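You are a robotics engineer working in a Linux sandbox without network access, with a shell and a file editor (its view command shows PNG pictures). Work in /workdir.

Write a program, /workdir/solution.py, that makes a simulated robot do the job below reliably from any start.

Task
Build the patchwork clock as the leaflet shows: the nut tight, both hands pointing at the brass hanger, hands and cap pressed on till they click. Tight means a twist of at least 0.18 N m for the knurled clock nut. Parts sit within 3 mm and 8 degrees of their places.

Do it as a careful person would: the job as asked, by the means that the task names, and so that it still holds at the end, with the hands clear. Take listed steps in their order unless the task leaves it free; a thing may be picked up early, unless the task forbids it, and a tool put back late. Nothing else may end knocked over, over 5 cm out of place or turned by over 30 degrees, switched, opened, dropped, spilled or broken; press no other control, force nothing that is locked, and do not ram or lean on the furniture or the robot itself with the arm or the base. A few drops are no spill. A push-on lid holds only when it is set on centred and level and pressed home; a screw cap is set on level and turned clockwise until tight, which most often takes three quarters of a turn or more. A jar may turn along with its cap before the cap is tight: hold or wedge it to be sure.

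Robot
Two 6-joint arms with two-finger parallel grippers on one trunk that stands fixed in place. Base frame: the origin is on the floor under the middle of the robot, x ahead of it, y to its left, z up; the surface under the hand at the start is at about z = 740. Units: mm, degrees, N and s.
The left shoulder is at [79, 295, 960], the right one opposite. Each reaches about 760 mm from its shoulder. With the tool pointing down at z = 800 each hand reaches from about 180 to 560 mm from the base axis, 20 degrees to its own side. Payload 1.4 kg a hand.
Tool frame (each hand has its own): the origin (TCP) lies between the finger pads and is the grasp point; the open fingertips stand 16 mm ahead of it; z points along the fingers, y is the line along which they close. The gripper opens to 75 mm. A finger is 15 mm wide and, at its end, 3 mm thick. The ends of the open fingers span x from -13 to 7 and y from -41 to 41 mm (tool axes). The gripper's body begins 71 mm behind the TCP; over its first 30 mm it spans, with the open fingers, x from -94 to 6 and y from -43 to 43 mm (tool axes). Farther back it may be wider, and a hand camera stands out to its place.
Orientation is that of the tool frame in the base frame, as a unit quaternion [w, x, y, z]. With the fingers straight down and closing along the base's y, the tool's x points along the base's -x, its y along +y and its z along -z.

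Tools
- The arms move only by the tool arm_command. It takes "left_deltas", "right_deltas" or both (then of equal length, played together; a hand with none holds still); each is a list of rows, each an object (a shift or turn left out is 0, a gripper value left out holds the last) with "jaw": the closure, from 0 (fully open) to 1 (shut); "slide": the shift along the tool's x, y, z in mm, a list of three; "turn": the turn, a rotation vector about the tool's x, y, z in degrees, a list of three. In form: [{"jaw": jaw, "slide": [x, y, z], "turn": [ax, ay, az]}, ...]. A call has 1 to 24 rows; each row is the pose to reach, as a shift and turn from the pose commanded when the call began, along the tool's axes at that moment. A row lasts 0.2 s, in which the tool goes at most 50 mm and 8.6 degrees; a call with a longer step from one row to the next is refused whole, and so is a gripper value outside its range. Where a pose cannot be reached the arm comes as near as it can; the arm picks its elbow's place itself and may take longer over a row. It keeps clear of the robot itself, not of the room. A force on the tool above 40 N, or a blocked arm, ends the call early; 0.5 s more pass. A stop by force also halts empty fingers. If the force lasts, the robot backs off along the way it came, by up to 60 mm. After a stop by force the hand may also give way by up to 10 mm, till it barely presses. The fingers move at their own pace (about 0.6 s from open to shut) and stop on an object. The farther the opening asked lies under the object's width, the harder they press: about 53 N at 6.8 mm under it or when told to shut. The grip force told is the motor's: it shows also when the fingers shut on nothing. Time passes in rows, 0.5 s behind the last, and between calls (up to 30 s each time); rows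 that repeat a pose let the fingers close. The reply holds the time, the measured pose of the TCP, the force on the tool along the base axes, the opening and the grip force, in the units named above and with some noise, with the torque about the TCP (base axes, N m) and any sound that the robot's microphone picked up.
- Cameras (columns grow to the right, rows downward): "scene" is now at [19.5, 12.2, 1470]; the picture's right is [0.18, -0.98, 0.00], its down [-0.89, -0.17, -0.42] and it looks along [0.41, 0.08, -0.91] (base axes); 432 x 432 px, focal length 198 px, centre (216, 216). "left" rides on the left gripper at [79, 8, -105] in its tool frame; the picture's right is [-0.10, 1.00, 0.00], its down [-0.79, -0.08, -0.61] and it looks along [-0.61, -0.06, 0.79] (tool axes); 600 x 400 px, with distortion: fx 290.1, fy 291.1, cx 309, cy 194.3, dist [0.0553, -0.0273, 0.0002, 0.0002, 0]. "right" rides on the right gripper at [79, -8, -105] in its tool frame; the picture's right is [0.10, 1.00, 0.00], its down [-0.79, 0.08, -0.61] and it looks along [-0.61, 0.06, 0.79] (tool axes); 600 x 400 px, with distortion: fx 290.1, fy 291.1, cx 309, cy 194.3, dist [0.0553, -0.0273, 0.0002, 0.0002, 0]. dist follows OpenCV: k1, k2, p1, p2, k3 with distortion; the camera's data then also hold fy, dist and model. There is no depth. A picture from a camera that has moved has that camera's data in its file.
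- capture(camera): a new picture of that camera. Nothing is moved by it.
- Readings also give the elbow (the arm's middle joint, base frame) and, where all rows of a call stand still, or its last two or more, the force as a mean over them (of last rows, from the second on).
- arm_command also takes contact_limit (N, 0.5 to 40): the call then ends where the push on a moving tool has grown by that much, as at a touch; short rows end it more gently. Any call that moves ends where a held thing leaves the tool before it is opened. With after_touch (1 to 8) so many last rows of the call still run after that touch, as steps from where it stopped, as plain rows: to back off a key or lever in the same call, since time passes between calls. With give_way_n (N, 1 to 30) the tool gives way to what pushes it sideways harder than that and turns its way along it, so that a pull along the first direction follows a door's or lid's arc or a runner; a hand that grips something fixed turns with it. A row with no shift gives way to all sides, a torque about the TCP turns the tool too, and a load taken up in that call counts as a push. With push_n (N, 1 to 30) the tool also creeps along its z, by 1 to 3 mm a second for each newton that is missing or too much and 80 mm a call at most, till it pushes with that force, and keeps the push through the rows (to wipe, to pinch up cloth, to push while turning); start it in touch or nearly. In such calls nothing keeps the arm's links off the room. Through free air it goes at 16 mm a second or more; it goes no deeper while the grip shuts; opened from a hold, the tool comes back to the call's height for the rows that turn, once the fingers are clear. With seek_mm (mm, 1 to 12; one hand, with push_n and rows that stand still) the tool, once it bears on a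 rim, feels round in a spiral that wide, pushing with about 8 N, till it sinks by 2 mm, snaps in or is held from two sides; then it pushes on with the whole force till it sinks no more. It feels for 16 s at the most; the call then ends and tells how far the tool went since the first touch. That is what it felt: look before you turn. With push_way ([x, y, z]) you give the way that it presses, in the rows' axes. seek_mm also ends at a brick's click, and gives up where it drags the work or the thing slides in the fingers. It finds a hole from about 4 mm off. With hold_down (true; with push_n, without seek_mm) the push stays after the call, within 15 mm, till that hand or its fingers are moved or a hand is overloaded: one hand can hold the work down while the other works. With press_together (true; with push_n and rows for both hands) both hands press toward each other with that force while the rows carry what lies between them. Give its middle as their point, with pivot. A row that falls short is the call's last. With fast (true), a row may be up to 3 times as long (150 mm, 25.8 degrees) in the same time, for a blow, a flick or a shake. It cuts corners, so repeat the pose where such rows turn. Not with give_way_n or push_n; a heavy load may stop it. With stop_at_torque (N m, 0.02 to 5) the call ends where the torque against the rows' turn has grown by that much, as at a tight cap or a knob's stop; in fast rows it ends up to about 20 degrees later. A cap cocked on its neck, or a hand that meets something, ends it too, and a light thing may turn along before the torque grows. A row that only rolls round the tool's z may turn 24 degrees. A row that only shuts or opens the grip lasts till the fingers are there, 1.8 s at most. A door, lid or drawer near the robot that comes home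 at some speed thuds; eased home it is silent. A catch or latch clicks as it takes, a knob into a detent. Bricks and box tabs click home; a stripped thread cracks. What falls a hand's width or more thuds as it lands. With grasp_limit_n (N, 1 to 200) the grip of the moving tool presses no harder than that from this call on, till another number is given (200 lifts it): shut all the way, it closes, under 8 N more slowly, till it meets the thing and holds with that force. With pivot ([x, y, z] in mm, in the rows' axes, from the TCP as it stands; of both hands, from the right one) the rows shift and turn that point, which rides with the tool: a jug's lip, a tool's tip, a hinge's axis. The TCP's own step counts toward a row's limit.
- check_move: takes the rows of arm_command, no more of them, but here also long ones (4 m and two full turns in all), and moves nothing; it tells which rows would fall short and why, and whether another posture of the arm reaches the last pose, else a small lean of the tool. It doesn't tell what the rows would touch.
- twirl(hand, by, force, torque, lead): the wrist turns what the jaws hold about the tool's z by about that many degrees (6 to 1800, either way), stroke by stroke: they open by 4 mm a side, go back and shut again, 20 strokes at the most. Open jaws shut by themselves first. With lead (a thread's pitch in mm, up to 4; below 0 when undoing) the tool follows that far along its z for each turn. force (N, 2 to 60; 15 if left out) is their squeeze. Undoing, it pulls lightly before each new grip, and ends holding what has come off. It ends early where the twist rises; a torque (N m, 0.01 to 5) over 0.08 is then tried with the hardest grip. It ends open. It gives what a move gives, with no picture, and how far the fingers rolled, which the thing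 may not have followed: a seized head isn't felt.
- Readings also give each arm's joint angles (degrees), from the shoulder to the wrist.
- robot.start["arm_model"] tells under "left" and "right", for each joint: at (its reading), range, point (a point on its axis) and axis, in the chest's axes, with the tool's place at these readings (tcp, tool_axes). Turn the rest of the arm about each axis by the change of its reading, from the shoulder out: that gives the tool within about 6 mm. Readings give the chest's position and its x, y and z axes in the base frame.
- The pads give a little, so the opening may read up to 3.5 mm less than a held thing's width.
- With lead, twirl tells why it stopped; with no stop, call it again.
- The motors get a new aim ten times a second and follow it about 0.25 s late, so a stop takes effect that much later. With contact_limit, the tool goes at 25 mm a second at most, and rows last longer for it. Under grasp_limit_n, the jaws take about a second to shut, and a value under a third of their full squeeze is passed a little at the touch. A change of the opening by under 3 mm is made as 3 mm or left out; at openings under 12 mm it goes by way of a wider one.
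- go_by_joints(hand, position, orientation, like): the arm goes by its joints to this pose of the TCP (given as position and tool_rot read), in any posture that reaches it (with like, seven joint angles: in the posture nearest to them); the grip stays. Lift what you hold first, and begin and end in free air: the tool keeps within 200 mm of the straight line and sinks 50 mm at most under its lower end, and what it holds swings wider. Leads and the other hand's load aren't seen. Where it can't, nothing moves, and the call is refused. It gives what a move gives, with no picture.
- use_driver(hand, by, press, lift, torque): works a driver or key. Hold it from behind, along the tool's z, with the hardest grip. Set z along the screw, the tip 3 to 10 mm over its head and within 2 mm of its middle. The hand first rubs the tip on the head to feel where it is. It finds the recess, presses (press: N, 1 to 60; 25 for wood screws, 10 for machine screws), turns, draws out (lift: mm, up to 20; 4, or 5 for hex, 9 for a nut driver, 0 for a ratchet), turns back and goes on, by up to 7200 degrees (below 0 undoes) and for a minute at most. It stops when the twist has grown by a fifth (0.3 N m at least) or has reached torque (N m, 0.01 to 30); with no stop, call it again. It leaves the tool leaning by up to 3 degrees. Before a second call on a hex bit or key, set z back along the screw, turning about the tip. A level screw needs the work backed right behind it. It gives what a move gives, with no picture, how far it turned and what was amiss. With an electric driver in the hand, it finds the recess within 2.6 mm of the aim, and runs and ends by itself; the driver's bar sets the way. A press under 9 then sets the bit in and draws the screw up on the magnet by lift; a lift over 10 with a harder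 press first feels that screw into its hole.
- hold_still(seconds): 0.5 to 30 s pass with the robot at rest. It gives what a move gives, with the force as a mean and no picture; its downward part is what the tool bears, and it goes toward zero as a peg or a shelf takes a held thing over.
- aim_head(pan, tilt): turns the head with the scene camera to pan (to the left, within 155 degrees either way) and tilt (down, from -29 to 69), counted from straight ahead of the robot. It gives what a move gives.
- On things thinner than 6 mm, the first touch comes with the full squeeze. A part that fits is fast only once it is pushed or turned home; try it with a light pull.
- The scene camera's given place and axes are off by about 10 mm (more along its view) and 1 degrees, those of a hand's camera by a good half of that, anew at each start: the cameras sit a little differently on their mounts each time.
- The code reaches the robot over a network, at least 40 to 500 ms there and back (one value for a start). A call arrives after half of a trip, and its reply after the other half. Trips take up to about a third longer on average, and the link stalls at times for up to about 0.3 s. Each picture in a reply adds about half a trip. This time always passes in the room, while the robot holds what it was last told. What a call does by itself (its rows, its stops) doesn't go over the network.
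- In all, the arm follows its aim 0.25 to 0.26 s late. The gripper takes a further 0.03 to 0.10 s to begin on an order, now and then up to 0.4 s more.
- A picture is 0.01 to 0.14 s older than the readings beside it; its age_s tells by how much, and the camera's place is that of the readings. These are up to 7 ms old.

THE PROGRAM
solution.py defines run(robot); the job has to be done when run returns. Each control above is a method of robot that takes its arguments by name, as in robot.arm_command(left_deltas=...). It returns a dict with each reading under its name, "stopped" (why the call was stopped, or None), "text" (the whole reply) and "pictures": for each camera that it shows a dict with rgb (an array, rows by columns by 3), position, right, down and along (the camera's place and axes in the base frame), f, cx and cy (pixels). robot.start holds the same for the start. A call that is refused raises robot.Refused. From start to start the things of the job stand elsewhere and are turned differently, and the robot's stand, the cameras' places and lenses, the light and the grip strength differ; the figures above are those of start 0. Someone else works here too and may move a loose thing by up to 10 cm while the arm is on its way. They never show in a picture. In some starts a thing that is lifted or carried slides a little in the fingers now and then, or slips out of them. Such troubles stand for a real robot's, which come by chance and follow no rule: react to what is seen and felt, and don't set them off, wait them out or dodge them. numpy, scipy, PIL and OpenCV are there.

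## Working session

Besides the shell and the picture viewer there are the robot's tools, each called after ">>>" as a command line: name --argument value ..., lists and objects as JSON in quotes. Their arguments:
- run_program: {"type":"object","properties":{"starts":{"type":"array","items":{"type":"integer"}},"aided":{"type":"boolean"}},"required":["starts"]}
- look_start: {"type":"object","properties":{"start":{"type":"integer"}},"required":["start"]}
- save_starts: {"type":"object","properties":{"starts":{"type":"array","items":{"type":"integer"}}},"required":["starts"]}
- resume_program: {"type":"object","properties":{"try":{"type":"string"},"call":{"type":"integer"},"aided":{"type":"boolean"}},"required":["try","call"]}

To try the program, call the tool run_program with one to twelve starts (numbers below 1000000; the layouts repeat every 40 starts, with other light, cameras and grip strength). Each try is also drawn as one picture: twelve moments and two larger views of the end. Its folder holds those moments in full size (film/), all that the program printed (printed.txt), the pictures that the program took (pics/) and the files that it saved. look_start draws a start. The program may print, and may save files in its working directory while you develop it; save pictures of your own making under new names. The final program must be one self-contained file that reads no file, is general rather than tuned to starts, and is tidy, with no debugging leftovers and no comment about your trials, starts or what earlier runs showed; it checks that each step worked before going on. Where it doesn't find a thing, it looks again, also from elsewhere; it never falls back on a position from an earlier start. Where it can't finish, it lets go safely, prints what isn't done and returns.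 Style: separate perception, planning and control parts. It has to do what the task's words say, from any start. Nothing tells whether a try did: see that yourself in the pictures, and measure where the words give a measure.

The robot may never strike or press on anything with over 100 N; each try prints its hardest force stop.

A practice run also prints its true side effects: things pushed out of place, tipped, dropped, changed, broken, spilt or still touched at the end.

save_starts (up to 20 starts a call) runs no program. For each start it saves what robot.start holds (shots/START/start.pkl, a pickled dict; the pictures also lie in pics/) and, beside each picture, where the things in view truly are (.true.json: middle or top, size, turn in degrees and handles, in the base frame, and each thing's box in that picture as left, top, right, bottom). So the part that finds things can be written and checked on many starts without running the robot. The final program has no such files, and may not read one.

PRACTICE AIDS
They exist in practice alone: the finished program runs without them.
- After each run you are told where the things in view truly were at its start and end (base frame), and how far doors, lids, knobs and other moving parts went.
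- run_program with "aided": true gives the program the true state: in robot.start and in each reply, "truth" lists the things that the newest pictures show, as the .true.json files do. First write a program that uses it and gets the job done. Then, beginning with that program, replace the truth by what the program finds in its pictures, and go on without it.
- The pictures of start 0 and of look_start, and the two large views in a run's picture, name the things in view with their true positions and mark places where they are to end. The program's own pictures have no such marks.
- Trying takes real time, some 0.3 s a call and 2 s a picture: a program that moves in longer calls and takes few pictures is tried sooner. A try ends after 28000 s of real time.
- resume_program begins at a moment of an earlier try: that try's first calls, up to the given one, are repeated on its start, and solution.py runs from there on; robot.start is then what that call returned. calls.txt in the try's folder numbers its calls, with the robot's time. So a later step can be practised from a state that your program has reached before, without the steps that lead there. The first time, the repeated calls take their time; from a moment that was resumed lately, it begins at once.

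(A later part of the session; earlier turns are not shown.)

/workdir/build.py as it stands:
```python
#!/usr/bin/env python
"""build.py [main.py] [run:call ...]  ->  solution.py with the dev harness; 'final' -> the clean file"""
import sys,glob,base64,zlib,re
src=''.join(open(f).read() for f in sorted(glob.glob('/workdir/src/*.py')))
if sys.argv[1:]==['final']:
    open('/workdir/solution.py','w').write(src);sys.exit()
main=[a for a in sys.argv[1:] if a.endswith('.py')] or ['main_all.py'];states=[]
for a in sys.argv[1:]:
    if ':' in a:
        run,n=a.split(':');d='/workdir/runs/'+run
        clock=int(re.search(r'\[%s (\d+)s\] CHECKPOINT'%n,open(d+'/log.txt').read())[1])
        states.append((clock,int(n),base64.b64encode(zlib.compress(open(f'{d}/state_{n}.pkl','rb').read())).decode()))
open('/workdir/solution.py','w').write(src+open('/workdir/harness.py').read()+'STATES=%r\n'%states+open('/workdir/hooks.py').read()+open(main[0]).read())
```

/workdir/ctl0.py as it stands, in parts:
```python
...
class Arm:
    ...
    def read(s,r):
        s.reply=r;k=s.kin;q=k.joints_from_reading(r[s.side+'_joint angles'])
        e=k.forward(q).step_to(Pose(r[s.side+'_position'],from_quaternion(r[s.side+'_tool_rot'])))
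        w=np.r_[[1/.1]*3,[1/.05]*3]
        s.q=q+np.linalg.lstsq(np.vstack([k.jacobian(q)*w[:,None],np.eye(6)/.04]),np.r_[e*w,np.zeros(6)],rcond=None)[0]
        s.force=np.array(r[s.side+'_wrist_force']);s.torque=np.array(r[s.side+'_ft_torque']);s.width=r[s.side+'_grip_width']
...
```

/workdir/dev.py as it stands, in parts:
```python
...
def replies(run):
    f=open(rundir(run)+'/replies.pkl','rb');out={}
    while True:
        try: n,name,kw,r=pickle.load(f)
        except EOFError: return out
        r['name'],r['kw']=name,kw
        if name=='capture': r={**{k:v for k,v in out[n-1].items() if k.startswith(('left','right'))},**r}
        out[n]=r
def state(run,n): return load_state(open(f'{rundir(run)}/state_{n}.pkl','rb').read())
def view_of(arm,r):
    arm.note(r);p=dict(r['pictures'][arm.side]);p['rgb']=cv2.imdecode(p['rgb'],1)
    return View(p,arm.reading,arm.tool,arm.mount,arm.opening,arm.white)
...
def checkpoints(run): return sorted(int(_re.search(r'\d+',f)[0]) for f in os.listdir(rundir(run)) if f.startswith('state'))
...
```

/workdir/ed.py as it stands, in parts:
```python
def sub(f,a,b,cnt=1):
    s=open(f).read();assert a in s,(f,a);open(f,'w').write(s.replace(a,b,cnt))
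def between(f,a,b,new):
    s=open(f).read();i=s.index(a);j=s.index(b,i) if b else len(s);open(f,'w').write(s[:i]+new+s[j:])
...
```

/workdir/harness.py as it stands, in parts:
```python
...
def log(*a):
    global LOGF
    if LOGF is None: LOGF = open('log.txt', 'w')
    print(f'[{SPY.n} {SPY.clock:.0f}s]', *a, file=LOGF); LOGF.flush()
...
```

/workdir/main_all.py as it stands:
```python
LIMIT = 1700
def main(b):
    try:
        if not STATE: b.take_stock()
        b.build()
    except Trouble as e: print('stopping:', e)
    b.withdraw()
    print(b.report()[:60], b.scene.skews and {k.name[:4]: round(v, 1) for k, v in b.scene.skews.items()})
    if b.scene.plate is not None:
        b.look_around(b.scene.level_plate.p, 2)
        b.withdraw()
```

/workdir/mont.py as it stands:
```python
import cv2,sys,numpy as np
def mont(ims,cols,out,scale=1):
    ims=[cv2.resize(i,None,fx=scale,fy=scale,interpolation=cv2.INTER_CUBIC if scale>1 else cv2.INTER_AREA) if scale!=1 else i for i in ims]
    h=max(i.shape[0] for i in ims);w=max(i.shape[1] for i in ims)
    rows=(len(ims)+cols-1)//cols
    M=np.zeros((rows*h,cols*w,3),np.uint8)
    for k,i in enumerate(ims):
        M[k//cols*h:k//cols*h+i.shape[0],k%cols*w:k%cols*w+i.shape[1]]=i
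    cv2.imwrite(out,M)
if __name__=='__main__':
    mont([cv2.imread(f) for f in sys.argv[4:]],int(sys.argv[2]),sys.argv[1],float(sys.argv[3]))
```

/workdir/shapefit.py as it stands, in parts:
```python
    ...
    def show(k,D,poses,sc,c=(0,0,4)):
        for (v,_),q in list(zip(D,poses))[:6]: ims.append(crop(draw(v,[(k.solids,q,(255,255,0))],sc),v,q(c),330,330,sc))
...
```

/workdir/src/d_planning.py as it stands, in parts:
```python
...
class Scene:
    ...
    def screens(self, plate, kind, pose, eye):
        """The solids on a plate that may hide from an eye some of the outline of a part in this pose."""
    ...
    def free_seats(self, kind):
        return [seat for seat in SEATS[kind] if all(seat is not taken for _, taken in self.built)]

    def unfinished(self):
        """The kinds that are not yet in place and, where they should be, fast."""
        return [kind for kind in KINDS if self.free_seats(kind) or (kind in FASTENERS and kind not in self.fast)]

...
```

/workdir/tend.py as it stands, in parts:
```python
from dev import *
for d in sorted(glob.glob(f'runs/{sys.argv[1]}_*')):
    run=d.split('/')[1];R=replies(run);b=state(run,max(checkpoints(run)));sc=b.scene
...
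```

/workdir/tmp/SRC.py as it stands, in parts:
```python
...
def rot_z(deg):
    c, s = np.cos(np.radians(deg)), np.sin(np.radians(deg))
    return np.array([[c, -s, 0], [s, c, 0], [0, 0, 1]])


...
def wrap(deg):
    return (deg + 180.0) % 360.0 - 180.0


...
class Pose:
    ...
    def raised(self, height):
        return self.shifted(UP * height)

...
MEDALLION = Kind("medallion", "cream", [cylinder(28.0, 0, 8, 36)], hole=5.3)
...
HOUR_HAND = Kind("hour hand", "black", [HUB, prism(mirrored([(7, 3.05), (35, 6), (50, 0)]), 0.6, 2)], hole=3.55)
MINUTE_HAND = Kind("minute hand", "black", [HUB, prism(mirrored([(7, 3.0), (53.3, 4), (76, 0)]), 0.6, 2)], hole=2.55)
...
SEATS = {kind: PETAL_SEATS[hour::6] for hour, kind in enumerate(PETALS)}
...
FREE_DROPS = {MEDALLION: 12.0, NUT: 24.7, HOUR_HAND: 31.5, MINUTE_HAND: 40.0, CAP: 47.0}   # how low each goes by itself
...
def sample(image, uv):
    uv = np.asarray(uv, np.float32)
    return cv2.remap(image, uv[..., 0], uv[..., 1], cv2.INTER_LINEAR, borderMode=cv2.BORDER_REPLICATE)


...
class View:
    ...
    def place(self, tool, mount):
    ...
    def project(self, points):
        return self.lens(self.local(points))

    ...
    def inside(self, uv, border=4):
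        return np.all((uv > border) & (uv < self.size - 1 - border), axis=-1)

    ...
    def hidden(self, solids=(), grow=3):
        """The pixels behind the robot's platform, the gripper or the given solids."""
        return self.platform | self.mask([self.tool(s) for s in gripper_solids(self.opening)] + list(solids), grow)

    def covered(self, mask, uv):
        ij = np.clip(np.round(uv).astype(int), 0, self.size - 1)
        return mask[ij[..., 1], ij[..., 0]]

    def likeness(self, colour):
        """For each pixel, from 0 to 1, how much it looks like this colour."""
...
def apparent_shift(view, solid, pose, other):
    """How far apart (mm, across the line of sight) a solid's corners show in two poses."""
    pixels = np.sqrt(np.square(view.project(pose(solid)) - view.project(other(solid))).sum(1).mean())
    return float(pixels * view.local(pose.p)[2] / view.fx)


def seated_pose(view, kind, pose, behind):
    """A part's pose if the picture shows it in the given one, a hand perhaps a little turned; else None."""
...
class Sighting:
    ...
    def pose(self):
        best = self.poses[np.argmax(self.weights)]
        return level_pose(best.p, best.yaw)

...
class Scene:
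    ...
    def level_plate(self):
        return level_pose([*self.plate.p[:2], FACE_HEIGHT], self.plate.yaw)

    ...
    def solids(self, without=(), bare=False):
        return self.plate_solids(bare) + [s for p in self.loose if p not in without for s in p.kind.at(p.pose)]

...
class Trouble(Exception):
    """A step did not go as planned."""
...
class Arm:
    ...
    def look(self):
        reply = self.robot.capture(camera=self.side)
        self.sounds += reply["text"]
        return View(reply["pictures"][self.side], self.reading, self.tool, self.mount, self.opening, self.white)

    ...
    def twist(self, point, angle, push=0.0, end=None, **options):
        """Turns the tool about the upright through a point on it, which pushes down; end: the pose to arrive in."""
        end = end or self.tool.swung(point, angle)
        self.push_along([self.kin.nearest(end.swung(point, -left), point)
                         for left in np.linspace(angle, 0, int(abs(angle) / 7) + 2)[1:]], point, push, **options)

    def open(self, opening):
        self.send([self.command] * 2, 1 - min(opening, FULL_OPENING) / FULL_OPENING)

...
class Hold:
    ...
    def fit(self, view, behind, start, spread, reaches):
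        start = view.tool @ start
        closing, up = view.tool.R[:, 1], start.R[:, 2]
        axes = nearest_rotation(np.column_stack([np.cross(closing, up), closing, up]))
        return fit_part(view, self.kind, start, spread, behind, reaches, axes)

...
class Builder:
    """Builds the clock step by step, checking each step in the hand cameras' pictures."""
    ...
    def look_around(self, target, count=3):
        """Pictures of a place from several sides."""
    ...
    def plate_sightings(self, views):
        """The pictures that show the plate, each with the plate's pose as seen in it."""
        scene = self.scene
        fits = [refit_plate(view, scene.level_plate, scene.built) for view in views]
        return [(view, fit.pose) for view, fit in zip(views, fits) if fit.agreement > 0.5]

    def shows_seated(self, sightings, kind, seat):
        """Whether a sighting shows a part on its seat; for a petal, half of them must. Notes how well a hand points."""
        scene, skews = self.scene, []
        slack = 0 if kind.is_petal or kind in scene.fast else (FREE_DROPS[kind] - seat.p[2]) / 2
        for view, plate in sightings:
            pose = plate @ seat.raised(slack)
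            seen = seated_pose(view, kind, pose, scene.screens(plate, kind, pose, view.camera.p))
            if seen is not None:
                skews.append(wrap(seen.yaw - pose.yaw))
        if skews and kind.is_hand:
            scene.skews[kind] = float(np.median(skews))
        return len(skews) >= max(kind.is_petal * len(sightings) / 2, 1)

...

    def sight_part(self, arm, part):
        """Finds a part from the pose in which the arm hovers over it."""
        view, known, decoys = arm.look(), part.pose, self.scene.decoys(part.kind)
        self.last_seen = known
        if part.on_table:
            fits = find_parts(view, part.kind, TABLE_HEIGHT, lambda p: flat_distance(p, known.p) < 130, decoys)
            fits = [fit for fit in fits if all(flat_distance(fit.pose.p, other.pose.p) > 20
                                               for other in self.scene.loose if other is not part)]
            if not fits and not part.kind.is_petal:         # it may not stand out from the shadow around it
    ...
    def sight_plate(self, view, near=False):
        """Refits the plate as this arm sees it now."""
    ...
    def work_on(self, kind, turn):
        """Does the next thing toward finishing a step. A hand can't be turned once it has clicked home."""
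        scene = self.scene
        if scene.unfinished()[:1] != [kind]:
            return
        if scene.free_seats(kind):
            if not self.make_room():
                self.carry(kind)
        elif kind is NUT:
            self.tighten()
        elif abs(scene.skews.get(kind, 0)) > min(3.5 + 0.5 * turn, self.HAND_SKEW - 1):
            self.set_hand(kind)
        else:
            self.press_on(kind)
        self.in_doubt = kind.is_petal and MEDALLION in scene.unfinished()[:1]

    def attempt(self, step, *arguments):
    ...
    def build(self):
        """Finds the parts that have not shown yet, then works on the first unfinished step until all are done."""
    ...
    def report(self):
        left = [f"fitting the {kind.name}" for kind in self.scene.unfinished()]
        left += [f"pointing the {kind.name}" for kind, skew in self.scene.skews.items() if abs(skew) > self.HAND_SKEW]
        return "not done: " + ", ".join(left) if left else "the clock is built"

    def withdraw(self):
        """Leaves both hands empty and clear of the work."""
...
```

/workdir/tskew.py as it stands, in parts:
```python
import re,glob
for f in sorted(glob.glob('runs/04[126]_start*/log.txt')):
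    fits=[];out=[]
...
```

```bash
cd /workdir && sed -n 1,300p src/c_perception.py
```

```text
# ======================================================================== perception

# colour: hue, hue tolerance, least saturation, least and greatest value, all relative to the bare table
COLOURS = {"red": (3, 9, 0.36, 0.10, 9), "yellow": (51, 12, 0.42, 0.25, 9), "green": (116, 32, 0.26, 0.05, 9),
           "blue": (221, 20, 0.20, 0.07, 9), "purple": (269, 22, 0.22, 0.06, 9), "pink": (338, 16, 0.13, 0.12, 9),
           "brass": (35, 12, 0.55, 0.08, 1.2), "orange": (19, 10, 0.45, 0.08, 9), "wood": (39, 17, 0.14, 0.35, 9),
           "cream": (48, 28, 0.045, 0.80, 9)}


def ramp(x, middle, width):
    return np.clip((x - middle) / width + 0.5, 0, 1)


def sample(image, uv):
    uv = np.asarray(uv, np.float32)
    return cv2.remap(image, uv[..., 0], uv[..., 1], cv2.INTER_LINEAR, borderMode=cv2.BORDER_REPLICATE)


def fill_hulls(outlines, shape):
    out = np.zeros(shape, np.uint8)
    for uv in outlines:
        cv2.fillConvexPoly(out, cv2.convexHull(np.round(np.clip(uv, -3000, 3000) * 8).astype(np.int32)), 1, shift=3)
    return out


def table_colour(rgb, guess=None):
    """The colour of the bare table: the commonest light grey in the picture."""
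    pixels = rgb[:260:4, ::4].reshape(-1, 3).astype(float) + 1
    white = np.ones(3) if guess is None else guess / guess.mean()
    for tolerance in ((0.22, 0.10, 0.05) if guess is None else (0.07,)):
        balanced = pixels / white
        grey = pixels[(np.ptp(balanced, axis=1) < tolerance * balanced.max(1)) & (balanced.min(1) > 75)]
        if len(grey) < 150:
            return np.full(3, 190.0) if guess is None else guess
        colour = np.median(grey, axis=0)
        white = colour / colour.mean()
    return colour


class View:
    """A hand camera's picture, with the joint readings and the poses of the tool and the camera."""

    def __init__(self, picture, reading, tool, mount, opening, white):
        self.fx, self.fy = picture["f"], picture.get("fy", picture["f"])
        self.cx, self.cy = picture["cx"], picture["cy"]
        self.dist = np.array(picture.get("dist", np.zeros(5)), float)
        self.picture, self.raw = picture, picture["rgb"]
        self.size = np.array(self.raw.shape[1::-1])
        self.reading, self.opening = reading, opening
        level = table_colour(self.raw, white).mean() / white.mean()
        self.rgb = (self.raw / (white * level)).astype(np.float32)
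        self.hsv = cv2.cvtColor(cv2.GaussianBlur(self.rgb, (0, 0), 0.6), cv2.COLOR_RGB2HSV)
        self.place(tool, mount)

    def place(self, tool, mount):
        self.tool, self.camera = tool, tool @ mount
        pixels = np.stack(np.meshgrid(*(np.arange(1.5, size, 4) for size in self.size)), -1)
        spots = [self.on_plane(pixels, min(height, self.camera.p[2])) for height in PLATFORM_HEIGHTS]
        beyond = np.min([np.maximum(s[:, 0] - PLATFORM_FRONT, abs(s[:, 1]) - PLATFORM_END) for s in spots], axis=0)
        beyond = cv2.resize(beyond.reshape(len(pixels), -1), self.raw.shape[1::-1])
        dark = ((beyond < -10) | (beyond < 18) & (self.likeness("black") > 0.5)).astype(np.uint8)
        broad = cv2.distanceTransform(cv2.medianBlur(dark, 5), cv2.DIST_L2, 5) > 30         # unlike a clock hand
        patches = cv2.connectedComponents(broad.astype(np.uint8))[1]
        elsewhere = ~(broad & np.isin(patches, patches[beyond < -10]))
        self.platform = (beyond < -10) | (cv2.distanceTransform(elsewhere.astype(np.uint8), cv2.DIST_L2, 5) < 33)

    def local(self, points):
        return (np.asarray(points, float) - self.camera.p) @ self.camera.R

    def lens(self, X):
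        """Pixels of points given in the camera's axes."""
        depth = np.maximum(X[..., 2], 5.0)
        x, y = X[..., 0] / depth, X[..., 1] / depth
        r2 = np.minimum(x * x + y * y, 2.2)
        k1, k2, p1, p2, k3 = self.dist
        gain = 1 + r2 * (k1 + r2 * (k2 + r2 * k3))
        return np.stack([self.fx * (x * gain + 2 * p1 * x * y + p2 * (r2 + 2 * x * x)) + self.cx,
                         self.fy * (y * gain + p1 * (r2 + 2 * y * y) + 2 * p2 * x * y) + self.cy], -1)

    def project(self, points):
        return self.lens(self.local(points))

    def rays(self, uv):
        matrix = np.array([[self.fx, 0, self.cx], [0, self.fy, self.cy], [0, 0, 1]])
        flat = cv2.undistortPoints(np.asarray(uv, float).reshape(-1, 1, 2), matrix, self.dist).reshape(-1, 2)
        return np.c_[flat, np.ones(len(flat))] @ self.camera.R.T

    def on_plane(self, uv, height):
        """Where the rays of these pixels meet a level plane; far away for rays that miss it."""
        rays = self.rays(uv)
        return self.camera.p + rays * ((height - self.camera.p[2]) / np.minimum(rays[:, 2:], -0.02))

    def inside(self, uv, border=4):
        return np.all((uv > border) & (uv < self.size - 1 - border), axis=-1)

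    def mask(self, solids, grow=0):
        """The pixels that convex solids, given in the room's frame, cover."""
        out = fill_hulls([self.project(solid) for solid in solids], self.raw.shape[:2])
        if grow:
            out = cv2.dilate(out, cv2.getStructuringElement(cv2.MORPH_ELLIPSE, (2 * grow + 1,) * 2))
        return out > 0

    def hidden(self, solids=(), grow=3):
        """The pixels behind the robot's platform, the gripper or the given solids."""
        return self.platform | self.mask([self.tool(s) for s in gripper_solids(self.opening)] + list(solids), grow)

    def covered(self, mask, uv):
        ij = np.clip(np.round(uv).astype(int), 0, self.size - 1)
        return mask[ij[..., 1], ij[..., 0]]

    def likeness(self, colour):
        """For each pixel, from 0 to 1, how much it looks like this colour."""
        hue, saturation, value = np.moveaxis(self.hsv, 2, 0)
        if colour in ("black", "blacker than shade"):
            light = ramp(value, 0.48, 0.3) if colour == "black" else ramp(np.log(value + 0.02), -1.2, 2.0)
            return (1 - light) * (1 - ramp(saturation * value, 0.13, 0.08))
        if colour == "dark":
            around = cv2.blur(cv2.morphologyEx(value, cv2.MORPH_CLOSE, np.ones((35, 35))), (15, 15))
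            return 1 - ramp(value / (around + 0.01), 0.62, 0.6)
        centre, tolerance, least, darkest, lightest = COLOURS[colour]
        like = ramp(tolerance - abs(wrap(hue - centre)), 0, 0.6 * tolerance) * ramp(saturation, least, 0.7 * least)
        like *= ramp(value, darkest, 0.1) * (1 - ramp(value, lightest, 0.2))
        if colour == "cream":
            like *= 1 - ramp(saturation, 0.25, 0.06)
        return like


def outline_samples(view, solid, pose, spacing):
    """Points along a convex solid's outline in the picture: in its own frame, as pixels, and outward normals."""
    X = view.local(pose(solid))
    flat = X[:, :2] / np.maximum(X[:, 2:], 5.0) * view.fx
    corners = cv2.convexHull(flat.astype(np.float32), returnPoints=False, clockwise=False).ravel()
    ring = np.r_[corners, corners[0]]
    run = np.r_[0, np.cumsum(np.linalg.norm(np.diff(flat[ring], axis=0), axis=1))]
    at = np.linspace(0, run[-1], int(np.clip(run[-1] / spacing, 8, 250)), endpoint=False) + 0.3
    edge = np.clip(np.searchsorted(run, at) - 1, 0, len(corners) - 1)
    along = solid[ring[edge + 1]] - solid[ring[edge]]
    points = solid[ring[edge]] + along * ((at - run[edge]) / (np.diff(run)[edge] + 1e-9))[:, None]
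    uv = view.project(pose(points))
    tangent = view.project(pose(points + 0.01 * along)) - uv
    tangent /= np.linalg.norm(tangent, axis=1, keepdims=True) + 1e-12
    return points, uv, np.c_[tangent[:, 1], -tangent[:, 0]]


def find_edges(view, likeness, uv, normals, reach):
    """How far along each normal the likeness ends (pixels), and whether it clearly does; with none, any edge will do."""
    step = 0.25
    offsets = np.arange(-reach - 2, reach + 2 + step, step)
    path = uv[:, None] + normals[:, None] * offsets[None, :, None]
    colour = sample(view.rgb, path)
    slope = np.linalg.norm(colour[:, 11:-5] - colour[:, 5:-11], axis=2)
    if likeness is None:
        fall = worth = np.ones_like(slope)
    else:
        like = sample(likeness, path)
        fall = like[:, :-16] - like[:, 16:]
        worth = np.maximum(fall, 0) * (1.1 - like[:, 16:]) ** 2
    offsets = offsets[8:-8]
    best = (worth * slope * (1 - 0.3 * abs(offsets) / reach)).argmax(1)
    rows = np.arange(len(uv))
    peak = slope[rows, best]
    weight = np.maximum(slope - 0.6 * peak[:, None], 0) * (abs(offsets - offsets[best][:, None]) < 1.3)
    shift = (weight * offsets).sum(1) / (weight.sum(1) + 1e-9)
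    return shift, (fall[rows, best] > 0.24) & (peak > 0.04) & (best > 0) & (best < len(offsets) - 1)


class Feature:
    """A convex solid whose outline shows against a different colour, unless the given pixels hide it."""

    def __init__(self, solid, likeness, hidden, spacing=2.5):
        self.solid, self.likeness, self.hidden, self.spacing = solid, likeness, hidden, spacing


class Fit:
    """A fitted pose, the share of the visible outline that agrees with it, and how firmly it is fixed."""

    def __init__(self, pose, agreement=0.0, points=0, visible=0.0, information=None):
        self.pose, self.agreement, self.points, self.visible = pose, agreement, points, visible
        self.information = np.zeros((6, 6)) if information is None else information


def match_outlines(view, features_at, pose, reach):
    """Model points, the edge pixels found for them, their normals, and the counts in view and in all."""
    found, in_view, total = [], 0, 0
    for feature in features_at(pose):
        points, uv, normals = outline_samples(view, feature.solid, pose, feature.spacing)
        total += len(uv)
        keep = view.inside(uv) & ~view.covered(feature.hidden, uv)
        if not keep.any():
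            continue
        points, uv, normals = points[keep], uv[keep], normals[keep]
        in_view += len(uv)
        shift, clear = find_edges(view, feature.likeness, uv, normals, reach)
        edges = uv + normals * shift[:, None]
        clear &= ~view.covered(feature.hidden, edges)
        found.append(np.c_[points, edges, normals][clear])
    found = np.vstack(found) if found else np.zeros((0, 7))
    return found[:, :3], found[:, 3:5], found[:, 5:], in_view, total


def fit_outlines(view, features_at, start, spread, reaches=(6, 3, 2), axes=np.eye(3)):
    """Refines a pose until the features' outlines lie on the picture's edges.

    spread: how far it may lie from the start, as three shifts (mm) and three turns (degrees) along the axes.
    """
    pixel_noise = 0.7
    both = np.kron(np.eye(2), axes)
    stiffness = both @ np.diag(1 / np.square(spread)) @ both.T
    pose, fit = start, Fit(start)
    for reach in reaches:
        points, edges, normals, in_view, total = match_outlines(view, features_at, pose, reach)
        if len(points) < 6:
            return Fit(pose, visible=in_view / max(total, 1))

        def misfit(trial):
            return ((view.project(trial(points)) - edges) * normals).sum(1)

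        for scale in (reach / 2, reach / 3, reach / 4):
            error = misfit(pose)
            J = np.column_stack([(misfit(pose.nudged(0.02 * axis)) - error) / 0.02 for axis in np.eye(6)])
            weight = 1 / (1 + (error / scale) ** 2) / pixel_noise ** 2
            information = J.T @ (J * weight[:, None])
            pull = J.T @ (weight * error) + stiffness @ start.step_to(pose)
            pose = pose.nudged(-np.linalg.solve(information + stiffness, pull))
        agreeing = int((abs(misfit(pose)) < 0.9).sum())
        fit = Fit(pose, agreeing / in_view, agreeing, in_view / total, information)
    return fit


def part_features(view, kind, hidden):
    """A function that lists the outlines of a part at a given pose."""
    if kind is MEDALLION:
        foot, face = (cylinder(kind.radius, height, height, 36) for height in (0, kind.height))
        hole = Feature(cylinder(kind.hole, kind.height, kind.height, 16), view.likeness("dark"), hidden, 1.2)
        return lambda pose: [hole, Feature(face, None, hidden, 3.5),
                             Feature(foot, None, hidden | view.mask([pose(face)], 2), 3.5)]
    like = view.likeness("blacker than shade" if kind.is_hand else kind.colour)

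    def features_at(pose):
        if len(kind.solids) == 1:
            return [Feature(kind.solids[0], like, hidden, 2.5 if kind.is_petal else 1.5)]
        hub, blade = kind.solids
        return [Feature(hub, like, hidden | view.mask([pose(blade)], 2), 1.2),
                Feature(blade, like, hidden | view.mask([pose(hub)], 2))]
    return features_at


def fit_part(view, kind, start, spread, behind=(), reaches=(6, 3, 2), axes=np.eye(3)):
    """Fits a part near a given pose; behind: solids that may hide some of it."""
    return fit_outlines(view, part_features(view, kind, view.hidden(behind, 2)), start, spread, reaches, axes)


def apparent_shift(view, solid, pose, other):
    """How far apart (mm, across the line of sight) a solid's corners show in two poses."""
    pixels = np.sqrt(np.square(view.project(pose(solid)) - view.project(other(solid))).sum(1).mean())
    return float(pixels * view.local(pose.p)[2] / view.fx)


def seated_pose(view, kind, pose, behind):
    """A part's pose if the picture shows it in the given one, a hand perhaps a little turned; else None."""
    starts = [pose @ level_pose([0, 0, 0], yaw) for yaw in (range(-24, 25, 6) if kind.is_hand else [0])]
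    fit = max((fit_part(view, kind, start, [1.5, 1.5, 1.5, 3, 3, 3], behind, (8, 4, 2)) for start in starts),
              key=lambda fit: fit.points * fit.agreement)
    if kind.is_petal:                                   # its pattern may have drawn the outline away
        close = fit_part(view, kind, pose, [0.3, 0.3, 0.3, 0.5, 0.5, 0.5], behind, (2, 2))
        fit = close if close.agreement > 0.6 * fit.agreement else fit
    seen = Pose(fit.pose.p, pose.R) if kind.is_hand else fit.pose
    return fit.pose if fit.agreement > 0.45 and apparent_shift(view, kind.solids[0], pose, seen) < 2.6 else None


def fit_plate(view, start, spread, built=(), others=(), reaches=(6, 3, 2)):
    """Fits the plate by its rim, hanger, bare ribs and seated petals.

    built: the kinds and seats of the parts on it; others: solids in the room that may hide some of it.
    """
    petals = [(kind, seat) for kind, seat in built if kind.is_petal]
    petals.sort(key=lambda petal: np.linalg.norm(start(petal[1].p) - view.camera.p))
    middle = SHAFT + [solid for kind, seat in built if not kind.is_petal for solid in kind.at(seat)]
    like = {colour: view.likeness(colour) for colour in {"wood", "dark", "brass"} | {k.colour for k, _ in petals}}

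    def features_at(pose):
        hidden = view.hidden([pose(solid) for solid in middle] + list(others))
        features = []
        for kind, seat in petals:
            features.append(Feature(seat(PETAL_BODY), like[kind.colour], hidden, 5))
            hidden = hidden | view.mask([pose(seat(PETAL_BODY))], 2)
        return features + [Feature(rib, like["dark"], hidden) for rib in RIBS] + [
            Feature(PLATE_DISC, like["wood"], hidden | view.mask([pose(HANGER)], 3), 5),
            Feature(HANGER, like["brass"], hidden | view.mask([pose(PLATE_DISC)], 3), 4)]
    return fit_outlines(view, features_at, start, spread, reaches)


def refit_plate(view, level, built, others=()):
    """Fits a plate that may have been nudged since it was last seen in this level pose."""
    fits = []
    for shift in ([0, 0, 0], [12, 0, 0], [-12, 0, 0], [0, 12, 0], [0, -12, 0]):
        fits.append(fit_plate(view, level.shifted(shift), [5, 5, 4, 0.5, 0.5, 1.5], built, others, (24, 12, 6, 3, 2)))
        if fits[-1].agreement > 0.6:
            break
```

```bash
cd /workdir && cat > tskew2.py <<'EOF'
from dev import *
def blade_skew(view, kind, pose):
    (shoulder, half_width), tip = kind.solids[1][1, :2], kind.radius
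    along = np.linspace(shoulder + 0.15 * (tip - shoulder), tip - 4, 10)
    edge = half_width * (tip - along) / (tip - shoulder)
    grid = np.array([np.c_[along, across, np.full(10, 2.0)] for across in (-edge - 2.5, -edge / 2, edge / 2, edge + 2.5)])
    yaws = np.arange(-30, 30.1, 0.5)
    uv = view.project(np.array([pose(grid.reshape(-1, 3) @ rot_z(yaw).T) for yaw in yaws]))
    shows = (view.inside(uv) & ~view.covered(view.hidden(), uv)).reshape(-1, 4, 10).all(1)
    black = sample(view.likeness("black"), uv).reshape(-1, 4, 10)
    contrast = ((black[:, 1:3].mean(1) - black[:, ::3].mean(1)) * shows).mean(1)
    near = contrast > 0.8 * contrast.max()
    return yaws[contrast.argmax()], contrast.max(), shows[contrast.argmax()].mean(), near.sum()/2
for d in sorted(glob.glob(f'runs/{sys.argv[1]}_*')):
    run=d.split('/')[1];R=replies(run);b=state(run,max(checkpoints(run)));sc=b.scene
    log_=open(d+'/log.txt').read();out=[]
    items=[(HOUR_HAND if m[2]=='hour' else MINUTE_HAND,int(m[1])) for m in re.finditer(r'\[(\d+) \d+s\]  SEATED (hour|minute|cap)',log_)]
    items+=[(MINUTE_HAND,n) for n in [n for n in R if R[n].get('pictures')][-2:]]
    built=list(sc.built)
    for kind,n in items:
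        while not R[n].get('pictures'): n-=1
        side=list(R[n]['pictures'])[0];v=view_of(b.arms[side=='right'],R[n])
        for view,plate in b.plate_sightings([v]):
            out.append('%s %5.1f c%.2f v%.1f w%.0f'%(kind.name[0],*blade_skew(view,kind,plate@SEATS[kind][0])))
    T=[r['truth'] for r in R.values() if r.get('truth')][-1]
    y=[t['yaw'] for n in ('plate','hour') for t in T if n in t['name']]
    print(run[4:],'trueH',len(y)==2 and wrap(y[1]-y[0]),' | '.join(out))
EOF
(python tskew2.py 046 > tmp/sk46.txt &) ; python tskew2.py 042; sleep 5; cat tmp/sk46.txt
```

```text
start40 trueH 0.0 h  19.0 c0.00 v1.0 w1 | m -30.0 c0.00 v1.0 w0 | m   2.0 c0.71 v1.0 w1 | m   1.0 c0.44 v1.0 w2 | m  -0.5 c0.24 v0.5 w1
start42 trueH -87.0 m -30.0 c0.00 v0.9 w0 | m -30.0 c0.00 v1.0 w0
start43 trueH -1.0 h -30.0 c0.00 v0.1 w0 | h  -3.0 c0.49 v1.0 w4 | m   1.0 c0.70 v1.0 w1 | m   0.0 c0.96 v1.0 w2 | m   0.5 c0.84 v1.0 w1 | m  -1.5 c0.56 v1.0 w2
start44 trueH 0.0 h  30.0 c0.01 v1.0 w2 | m -30.0 c0.00 v1.0 w0 | m   2.0 c0.53 v0.8 w1 | m   1.5 c0.63 v1.0 w2 | m   2.5 c0.80 v1.0 w2
start45 trueH 1.0 h -30.0 c0.00 v1.0 w0 | m  15.5 c0.00 v0.8 w1 | m   3.0 c0.97 v1.0 w2 | m   3.0 c0.51 v1.0 w2 | m   2.5 c0.68 v1.0 w2
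start46 trueH 2.0 h  28.0 c0.00 v0.6 w0 | m -30.0 c0.00 v0.0 w0 | m   9.0 c0.01 v0.1 w0 | m   2.5 c0.38 v1.0 w2 | m   3.5 c0.37 v1.0 w2
start47 trueH 2.0 h -30.0 c0.00 v1.0 w0 | m -30.0 c0.00 v0.7 w0 | m   2.5 c0.88 v1.0 w1 | m   2.5 c0.26 v0.5 w3 | m   3.5 c0.32 v1.0 w2
start48 trueH 0.0 h   0.0 c0.90 v1.0 w4 | m -29.0 c0.00 v0.1 w0 | m   0.5 c0.92 v1.0 w2 | m   0.0 c0.64 v1.0 w2 | m   2.5 c0.27 v1.0 w3
start51 trueH 2.0 h  24.5 c0.00 v0.6 w0 | m -30.0 c0.00 v1.0 w0 | m   1.5 c0.60 v0.7 w1 | m   1.5 c0.80 v0.9 w1 | m   2.5 c0.70 v1.0 w2
start54 trueH 0.0 h   0.0 c0.80 v1.0 w4 | m  12.5 c0.01 v0.1 w0 | m  -1.0 c0.96 v1.0 w2 | m  -3.0 c0.77 v1.0 w2 | m  -0.5 c0.75 v1.0 w2
start56 trueH 1.0 h -30.0 c0.00 v1.0 w0 | h   1.0 c0.06 v1.0 w4 | h   0.5 c0.04 v1.0 w5 | m -30.0 c0.00 v1.0 w0 | m -30.0 c0.00 v1.0 w0 | m   1.0 c0.26 v1.0 w4 | m   2.5 c0.40 v1.0 w2
start57 trueH 0.0 h -30.0 c0.00 v1.0 w0 | m -30.0 c0.00 v1.0 w0 | m  -2.5 c0.98 v1.0 w2 | m  -2.0 c0.91 v1.0 w1 | m  -2.0 c0.62 v0.8 w2 | m  -4.0 c0.48 v1.0 w2
start17 trueH -1.0 h -30.0 c0.00 v0.9 w0 | m -30.0 c0.00 v1.0 w0 | m  -1.5 c0.98 v1.0 w2 | m  -3.5 c0.57 v1.0 w2 | m  -1.0 c0.79 v1.0 w2
start56 trueH 2.0 h -30.0 c0.00 v0.6 w0 | m -30.0 c0.00 v0.8 w0 | m -30.0 c0.00 v1.0 w0 | m   3.5 c0.26 v1.0 w3 | m   4.5 c0.41 v1.0 w2
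start81 trueH 0.0 h -30.0 c0.00 v1.0 w0 | m  -2.0 c0.17 v0.3 w0 | m  -2.5 c0.34 v0.8 w1 | m  -3.0 c0.73 v1.0 w2 | m  -1.5 c0.66 v1.0 w2
start82 trueH -1.0 h  -0.5 c0.89 v1.0 w3 | m   1.0 c0.30 v0.3 w2 | m   1.5 c0.83 v1.0 w1 | m   1.5 c0.84 v1.0 w2 | m   1.5 c0.75 v1.0 w2 | m  -1.0 c0.64 v1.0 w2
start85 trueH 1.0 h  27.5 c0.02 v0.9 w1 | m -30.0 c0.00 v1.0 w0 | m   1.5 c0.97 v1.0 w2 | m   2.0 c0.76 v1.0 w2 | m   1.5 c0.77 v1.0 w2
start89 trueH 1.0 h -30.0 c0.00 v1.0 w0 | m -30.0 c0.00 v1.0 w0 | m   2.5 c0.96 v1.0 w2 | m   2.0 c0.61 v1.0 w2 | m   4.0 c0.66 v1.0 w2
start90 trueH 1.0 h -30.0 c0.00 v1.0 w0 | m -17.0 c0.00 v1.0 w1 | m   0.0 c0.88 v1.0 w1 | m  -4.0 c0.03 v0.1 w0 | m   1.5 c0.52 v1.0 w2
start92 trueH 0.0 h  -2.5 c0.40 v1.0 w2 | m   0.5 c0.64 v1.0 w1 | m  -2.0 c0.13 v1.0 w0 | m   0.0 c0.37 v1.0 w2 | m   1.0 c0.27 v1.0 w4
start93 trueH 1.0 h  29.0 c0.00 v0.9 w0 | m -30.0 c0.00 v1.0 w0 | m -30.0 c0.00 v0.0 w0 | m   1.5 c0.47 v1.0 w2 | m   2.5 c0.55 v1.0 w2
start95 trueH 2.0 h  27.0 c0.02 v0.7 w1 | m   1.0 c0.83 v1.0 w1 | m   1.0 c0.99 v1.0 w2 | m   1.5 c0.62 v0.7 w2 | m   2.5 c0.85 v1.0 w2
start98 trueH -1.0 h -30.0 c0.00 v0.0 w0 | m -17.5 c0.05 v1.0 w2 | m  -2.5 c0.97 v1.0 w2 | m  -0.5 c0.20 v0.4 w2 | m  -3.5 c0.64 v1.0 w2
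start99 trueH 1.0 h  30.0 c0.00 v1.0 w0 | m  18.5 c0.02 v1.0 w2 | m  16.0 c0.06 v1.0 w2 | m  28.0 c0.03 v1.0 w1 | m   1.5 c0.62 v1.0 w2 | m   1.0 c0.68 v1.0 w2
```

```bash
cd /workdir && cp -r src src_046 && python - <<'EOF'
from ed import *
sub(C,'''def seated_pose(view, kind, pose, behind):
    """A part's pose if the picture shows it in the given one, a hand perhaps a little turned; else None."""''','''def shows_in_pose(view, kind, pose, behind):
    """Whether the picture shows a part in this pose, a clock hand perhaps a little turned."""''')
sub(C,'''    return fit.pose if fit.agreement > 0.45 and apparent_shift(view, kind.solids[0], pose, seen) < 2.6 else None
''','''    return fit.agreement > 0.45 and apparent_shift(view, kind.solids[0], pose, seen) < 2.6


def blade_skew(view, kind, pose):
    """By how many degrees the point of a clock hand shows turned from a pose; None if it does not show."""
    (shoulder, half_width), tip = kind.solids[1][1, :2], kind.radius
    along = np.linspace(shoulder + 0.15 * (tip - shoulder), tip - 4, 10)
    edge = half_width * (tip - along) / (tip - shoulder)
    lines = np.vstack([np.c_[along, y, np.full(10, 2.0)] for y in (-edge - 2.5, -edge / 2, edge / 2, edge + 2.5)])
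    yaws = np.arange(-30, 30.1, 0.5)
    uv = view.project(np.array([pose(lines @ rot_z(yaw).T) for yaw in yaws]))
    shows = (view.inside(uv) & ~view.covered(view.hidden(), uv)).reshape(-1, 4, 10).all(1)
    black = sample(view.likeness("black"), uv).reshape(-1, 4, 10)
    contrast = ((black[:, 1:3].mean(1) - black[:, ::3].mean(1)) * shows).mean(1)
    return float(yaws[contrast.argmax()]) if contrast.max() > 0.25 else None
''')
between(F,'        scene, skews = self.scene, []\n        slack','    def sight_part','''        scene, count, skews = self.scene, 0, []
        slack = 0 if kind.is_petal or kind in scene.fast else (FREE_DROPS[kind] - seat.p[2]) / 2
        for view, plate in sightings:
            pose = plate @ seat.raised(slack)
            count += shows_in_pose(view, kind, pose, scene.screens(plate, kind, pose, view.camera.p))
            skew = blade_skew(view, kind, pose) if kind.is_hand else None
            if skew is not None:
                skews.append(skew)
        if skews:
            scene.skews[kind] = float(np.median(skews))
        return count >= max(kind.is_petal * len(sightings) / 2, 1)

    def check_seat(self, arm, kind, seat):
        """Makes sure, from above a part that the arm has just left, that it sits in its place."""
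        view = arm.look()
        self.scene.skews.pop(kind, None)
        self.sight_plate(view)
        if not self.shows_seated([(view, self.scene.plate)], kind, seat) and kind not in self.scene.fast:
            raise Trouble(f"the {kind.name} does not seem to sit in its place")

''')
sub(F,'''        self.in_doubt = kind.is_petal and MEDALLION in scene.unfinished()[:1]
''','''        petals_done = kind.is_petal and MEDALLION in scene.unfinished()[:1]
        self.in_doubt = petals_done or (kind.is_hand and not scene.free_seats(kind))    # a finger often hides a blade
''')
EOF
python lint.py | grep -v "unused local"; grep -n "seated_pose" src/*.py hooks.py; awk 'length>124' src/*.py | wc -l
grep CHECKPOINT runs/046_start82/log.txt | tail -9; grep CHECKPOINT runs/046_start99/log.txt | tail -9; cat main_hh.py; sed -n '/^def plan_press/,/^def /p' src/d_planning.py
```

```text
unused: []
unknown attrs: []
0
[826 1665s] CHECKPOINT 826 fit_on_shaft
[849 1704s] CHECKPOINT 849 plan minute hand
[875 1754s] CHECKPOINT 875 plan minute hand
[897 1796s] CHECKPOINT 897 fit_on_shaft
[955 1893s] CHECKPOINT 955 press_on minute hand
[974 1925s] CHECKPOINT 974 plan cap
[998 1972s] CHECKPOINT 998 plan cap
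[1014 2004s] CHECKPOINT 1014 fit_on_shaft
[1053 2077s] CHECKPOINT 1053 end
[866 1954s] CHECKPOINT 866 fit_on_shaft
[897 2014s] CHECKPOINT 897 plan minute hand
[925 2072s] CHECKPOINT 925 plan minute hand
[941 2105s] CHECKPOINT 941 fit_on_shaft
[986 2192s] CHECKPOINT 986 plan cap
[1015 2251s] CHECKPOINT 1015 plan cap
[1036 2296s] CHECKPOINT 1036 fit_on_shaft
[1089 2399s] CHECKPOINT 1089 press_on cap
[1122 2468s] CHECKPOINT 1122 end
LIMIT = 1700
def main(b):
    work = Builder.work_on
    def limited(self, kind, turn):
        if kind is MINUTE_HAND: raise RuntimeError('hour hand done')
        work(self, kind, turn)
    Builder.work_on = limited
    b.build()
def plan_press(scene, arms, kind):
    """The stance in which both fingertips stand on top of a part on the shaft, on either side of the shaft."""
    def cost(stance):
        command = stance.q + stance.arm.wind_up(FINGERTIP, -HARDEST_PUSH * UP, q=stance.q)
        return stance.cost + abs(stance.grip.lean) + 0.5 * max(10 - body_clearance(stance.arm.kin, command), 0)

    span = 2.0 if kind is CAP else 2 * kind.hole + 3
    grips = [Grip(((0, 0), 90, span), lean, kind.height) for lean in (-5, 0, 5, 10)]
    found = stances(scene, arms, kind, turns_of(NUT, scene.level_plate @ SEATS[kind][0]), grips,
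                    Heights([s for part in scene.loose for s in part.kind.at(part.pose)], 3), span)
    return min(found, key=cost, default=None)


def plan_strokes(scene, arms):
```

```bash
cd /workdir && cat > main_skew.py <<'EOF'
LIMIT = 1700
def main(b):
    push = Builder.push_till_click
    def turned(arm, point, most):
        if b.hold and b.hold.kind is MINUTE_HAND:
            arm.twist(point, 11, 2); log('INJECTED skew'); return False
        return push(arm, point, most)
    Builder.push_till_click = staticmethod(turned)
    try: b.build()
    except Trouble as e: print('stopping:', e)
    b.withdraw()
    print(b.report()[:60], b.scene.skews and {k.name[:4]: round(v, 1) for k, v in b.scene.skews.items()})
    b.look_around(b.scene.level_plate.p, 2)
    b.withdraw()
EOF
./build.py main_skew.py 046_start82:897
```

```text
(no output)
```

>>> resume_program --try "046_start82" --call 897 --aided true

```text
start 82: the program ran to its end; ended at 2397 s after 304 calls; force stops 0; side effects: none; picture: runs/047_start82/film.png
truly, at the start (base frame, mm): clock back plate middle [312.0, 87.0, 777.0], turned 87.0 degrees; red fabric petal middle [339.0, -404.0, 746.0], turned -119.0 degrees; yellow fabric petal middle [492.0, 118.0, 746.0], turned -108.0 degrees; green fabric petal middle [250.0, -95.0, 746.0], turned -158.0 degrees; blue fabric petal middle [551.0, 269.0, 746.0], turned 28.0 degrees; purple fabric petal middle [393.0, 250.0, 746.0], turned -106.0 degrees; pink fabric petal middle [551.0, -158.0, 746.0], turned 33.0 degrees; red fabric petal middle [293.0, 226.0, 746.0], turned 88.0 degrees; yellow fabric petal middle [509.0, -332.0, 746.0], turned -61.0 degrees; green fabric petal middle [401.0, 411.0, 746.0], turned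 -40.0 degrees; blue fabric petal middle [353.0, -122.0, 746.0], turned -100.0 degrees; purple fabric petal middle [596.0, -244.0, 746.0], turned 150.0 degrees; pink fabric petal middle [299.0, 303.0, 746.0], turned -158.0 degrees; centre medallion middle [601.0, 361.0, 744.0], turned -148.0 degrees; knurled clock nut middle [472.0, 22.0, 744.0], turned -178.0 degrees; short hour hand middle [196.0, -247.0, 743.0], turned 2.0 degrees
truly, at the end (base frame, mm): clock back plate middle [306.0, 88.0, 777.0], turned 95.0 degrees; red fabric petal middle [267.0, 85.0, 770.0], turned 95.0 degrees; yellow fabric petal middle [369.0, 67.0, 770.0], turned -115.0 degrees; green fabric petal middle [291.0, 133.0, 770.0], turned 34.0 degrees; blue fabric petal middle [317.0, 143.0, 770.0], turned 4.0 degrees; purple fabric petal middle [344.0, 137.0, 770.0], turned -26.0 degrees; pink fabric petal middle [365.0, 119.0, 770.0], turned -56.0 degrees; red fabric petal middle [374.0, 94.0, 770.0], turned -85.0 degrees; yellow fabric petal middle [273.0, 112.0, 770.0], turned 64.0 degrees; green fabric petal middle [351.0, 46.0, 770.0], turned -145.0 degrees; blue fabric petal middle [325.0, 36.0, 770.0], turned -176.0 degrees; purple fabric petal middle [298.0, 41.0, 770.0], turned 153.0 degrees; pink fabric petal middle [277.0, 59.0, 770.0], turned 125.0 degrees; centre medallion middle [321.0, 89.0, 780.0], turned 172.0 degrees; knurled clock nut middle [321.0, 89.0, 788.0], turned 103.0 degrees; short hour hand middle [301.0, 88.0, 797.0], turned 94.0 degrees
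the minute hand does not click; trying again
the minute hand does not click; trying again
the minute hand does not click; trying again
the minute hand does not click; trying again
the minute hand does not click; trying again
the minute hand does not click; trying again
the minute hand does not click; trying again
the minute hand does not click; trying again
stopping: there is no headway with the minute hand
not done: fitting the minute hand, fitting the cap {'hour': -0.2, 'minu': -1.5}
calls 1201 clock 2396.6 cpu 41
```

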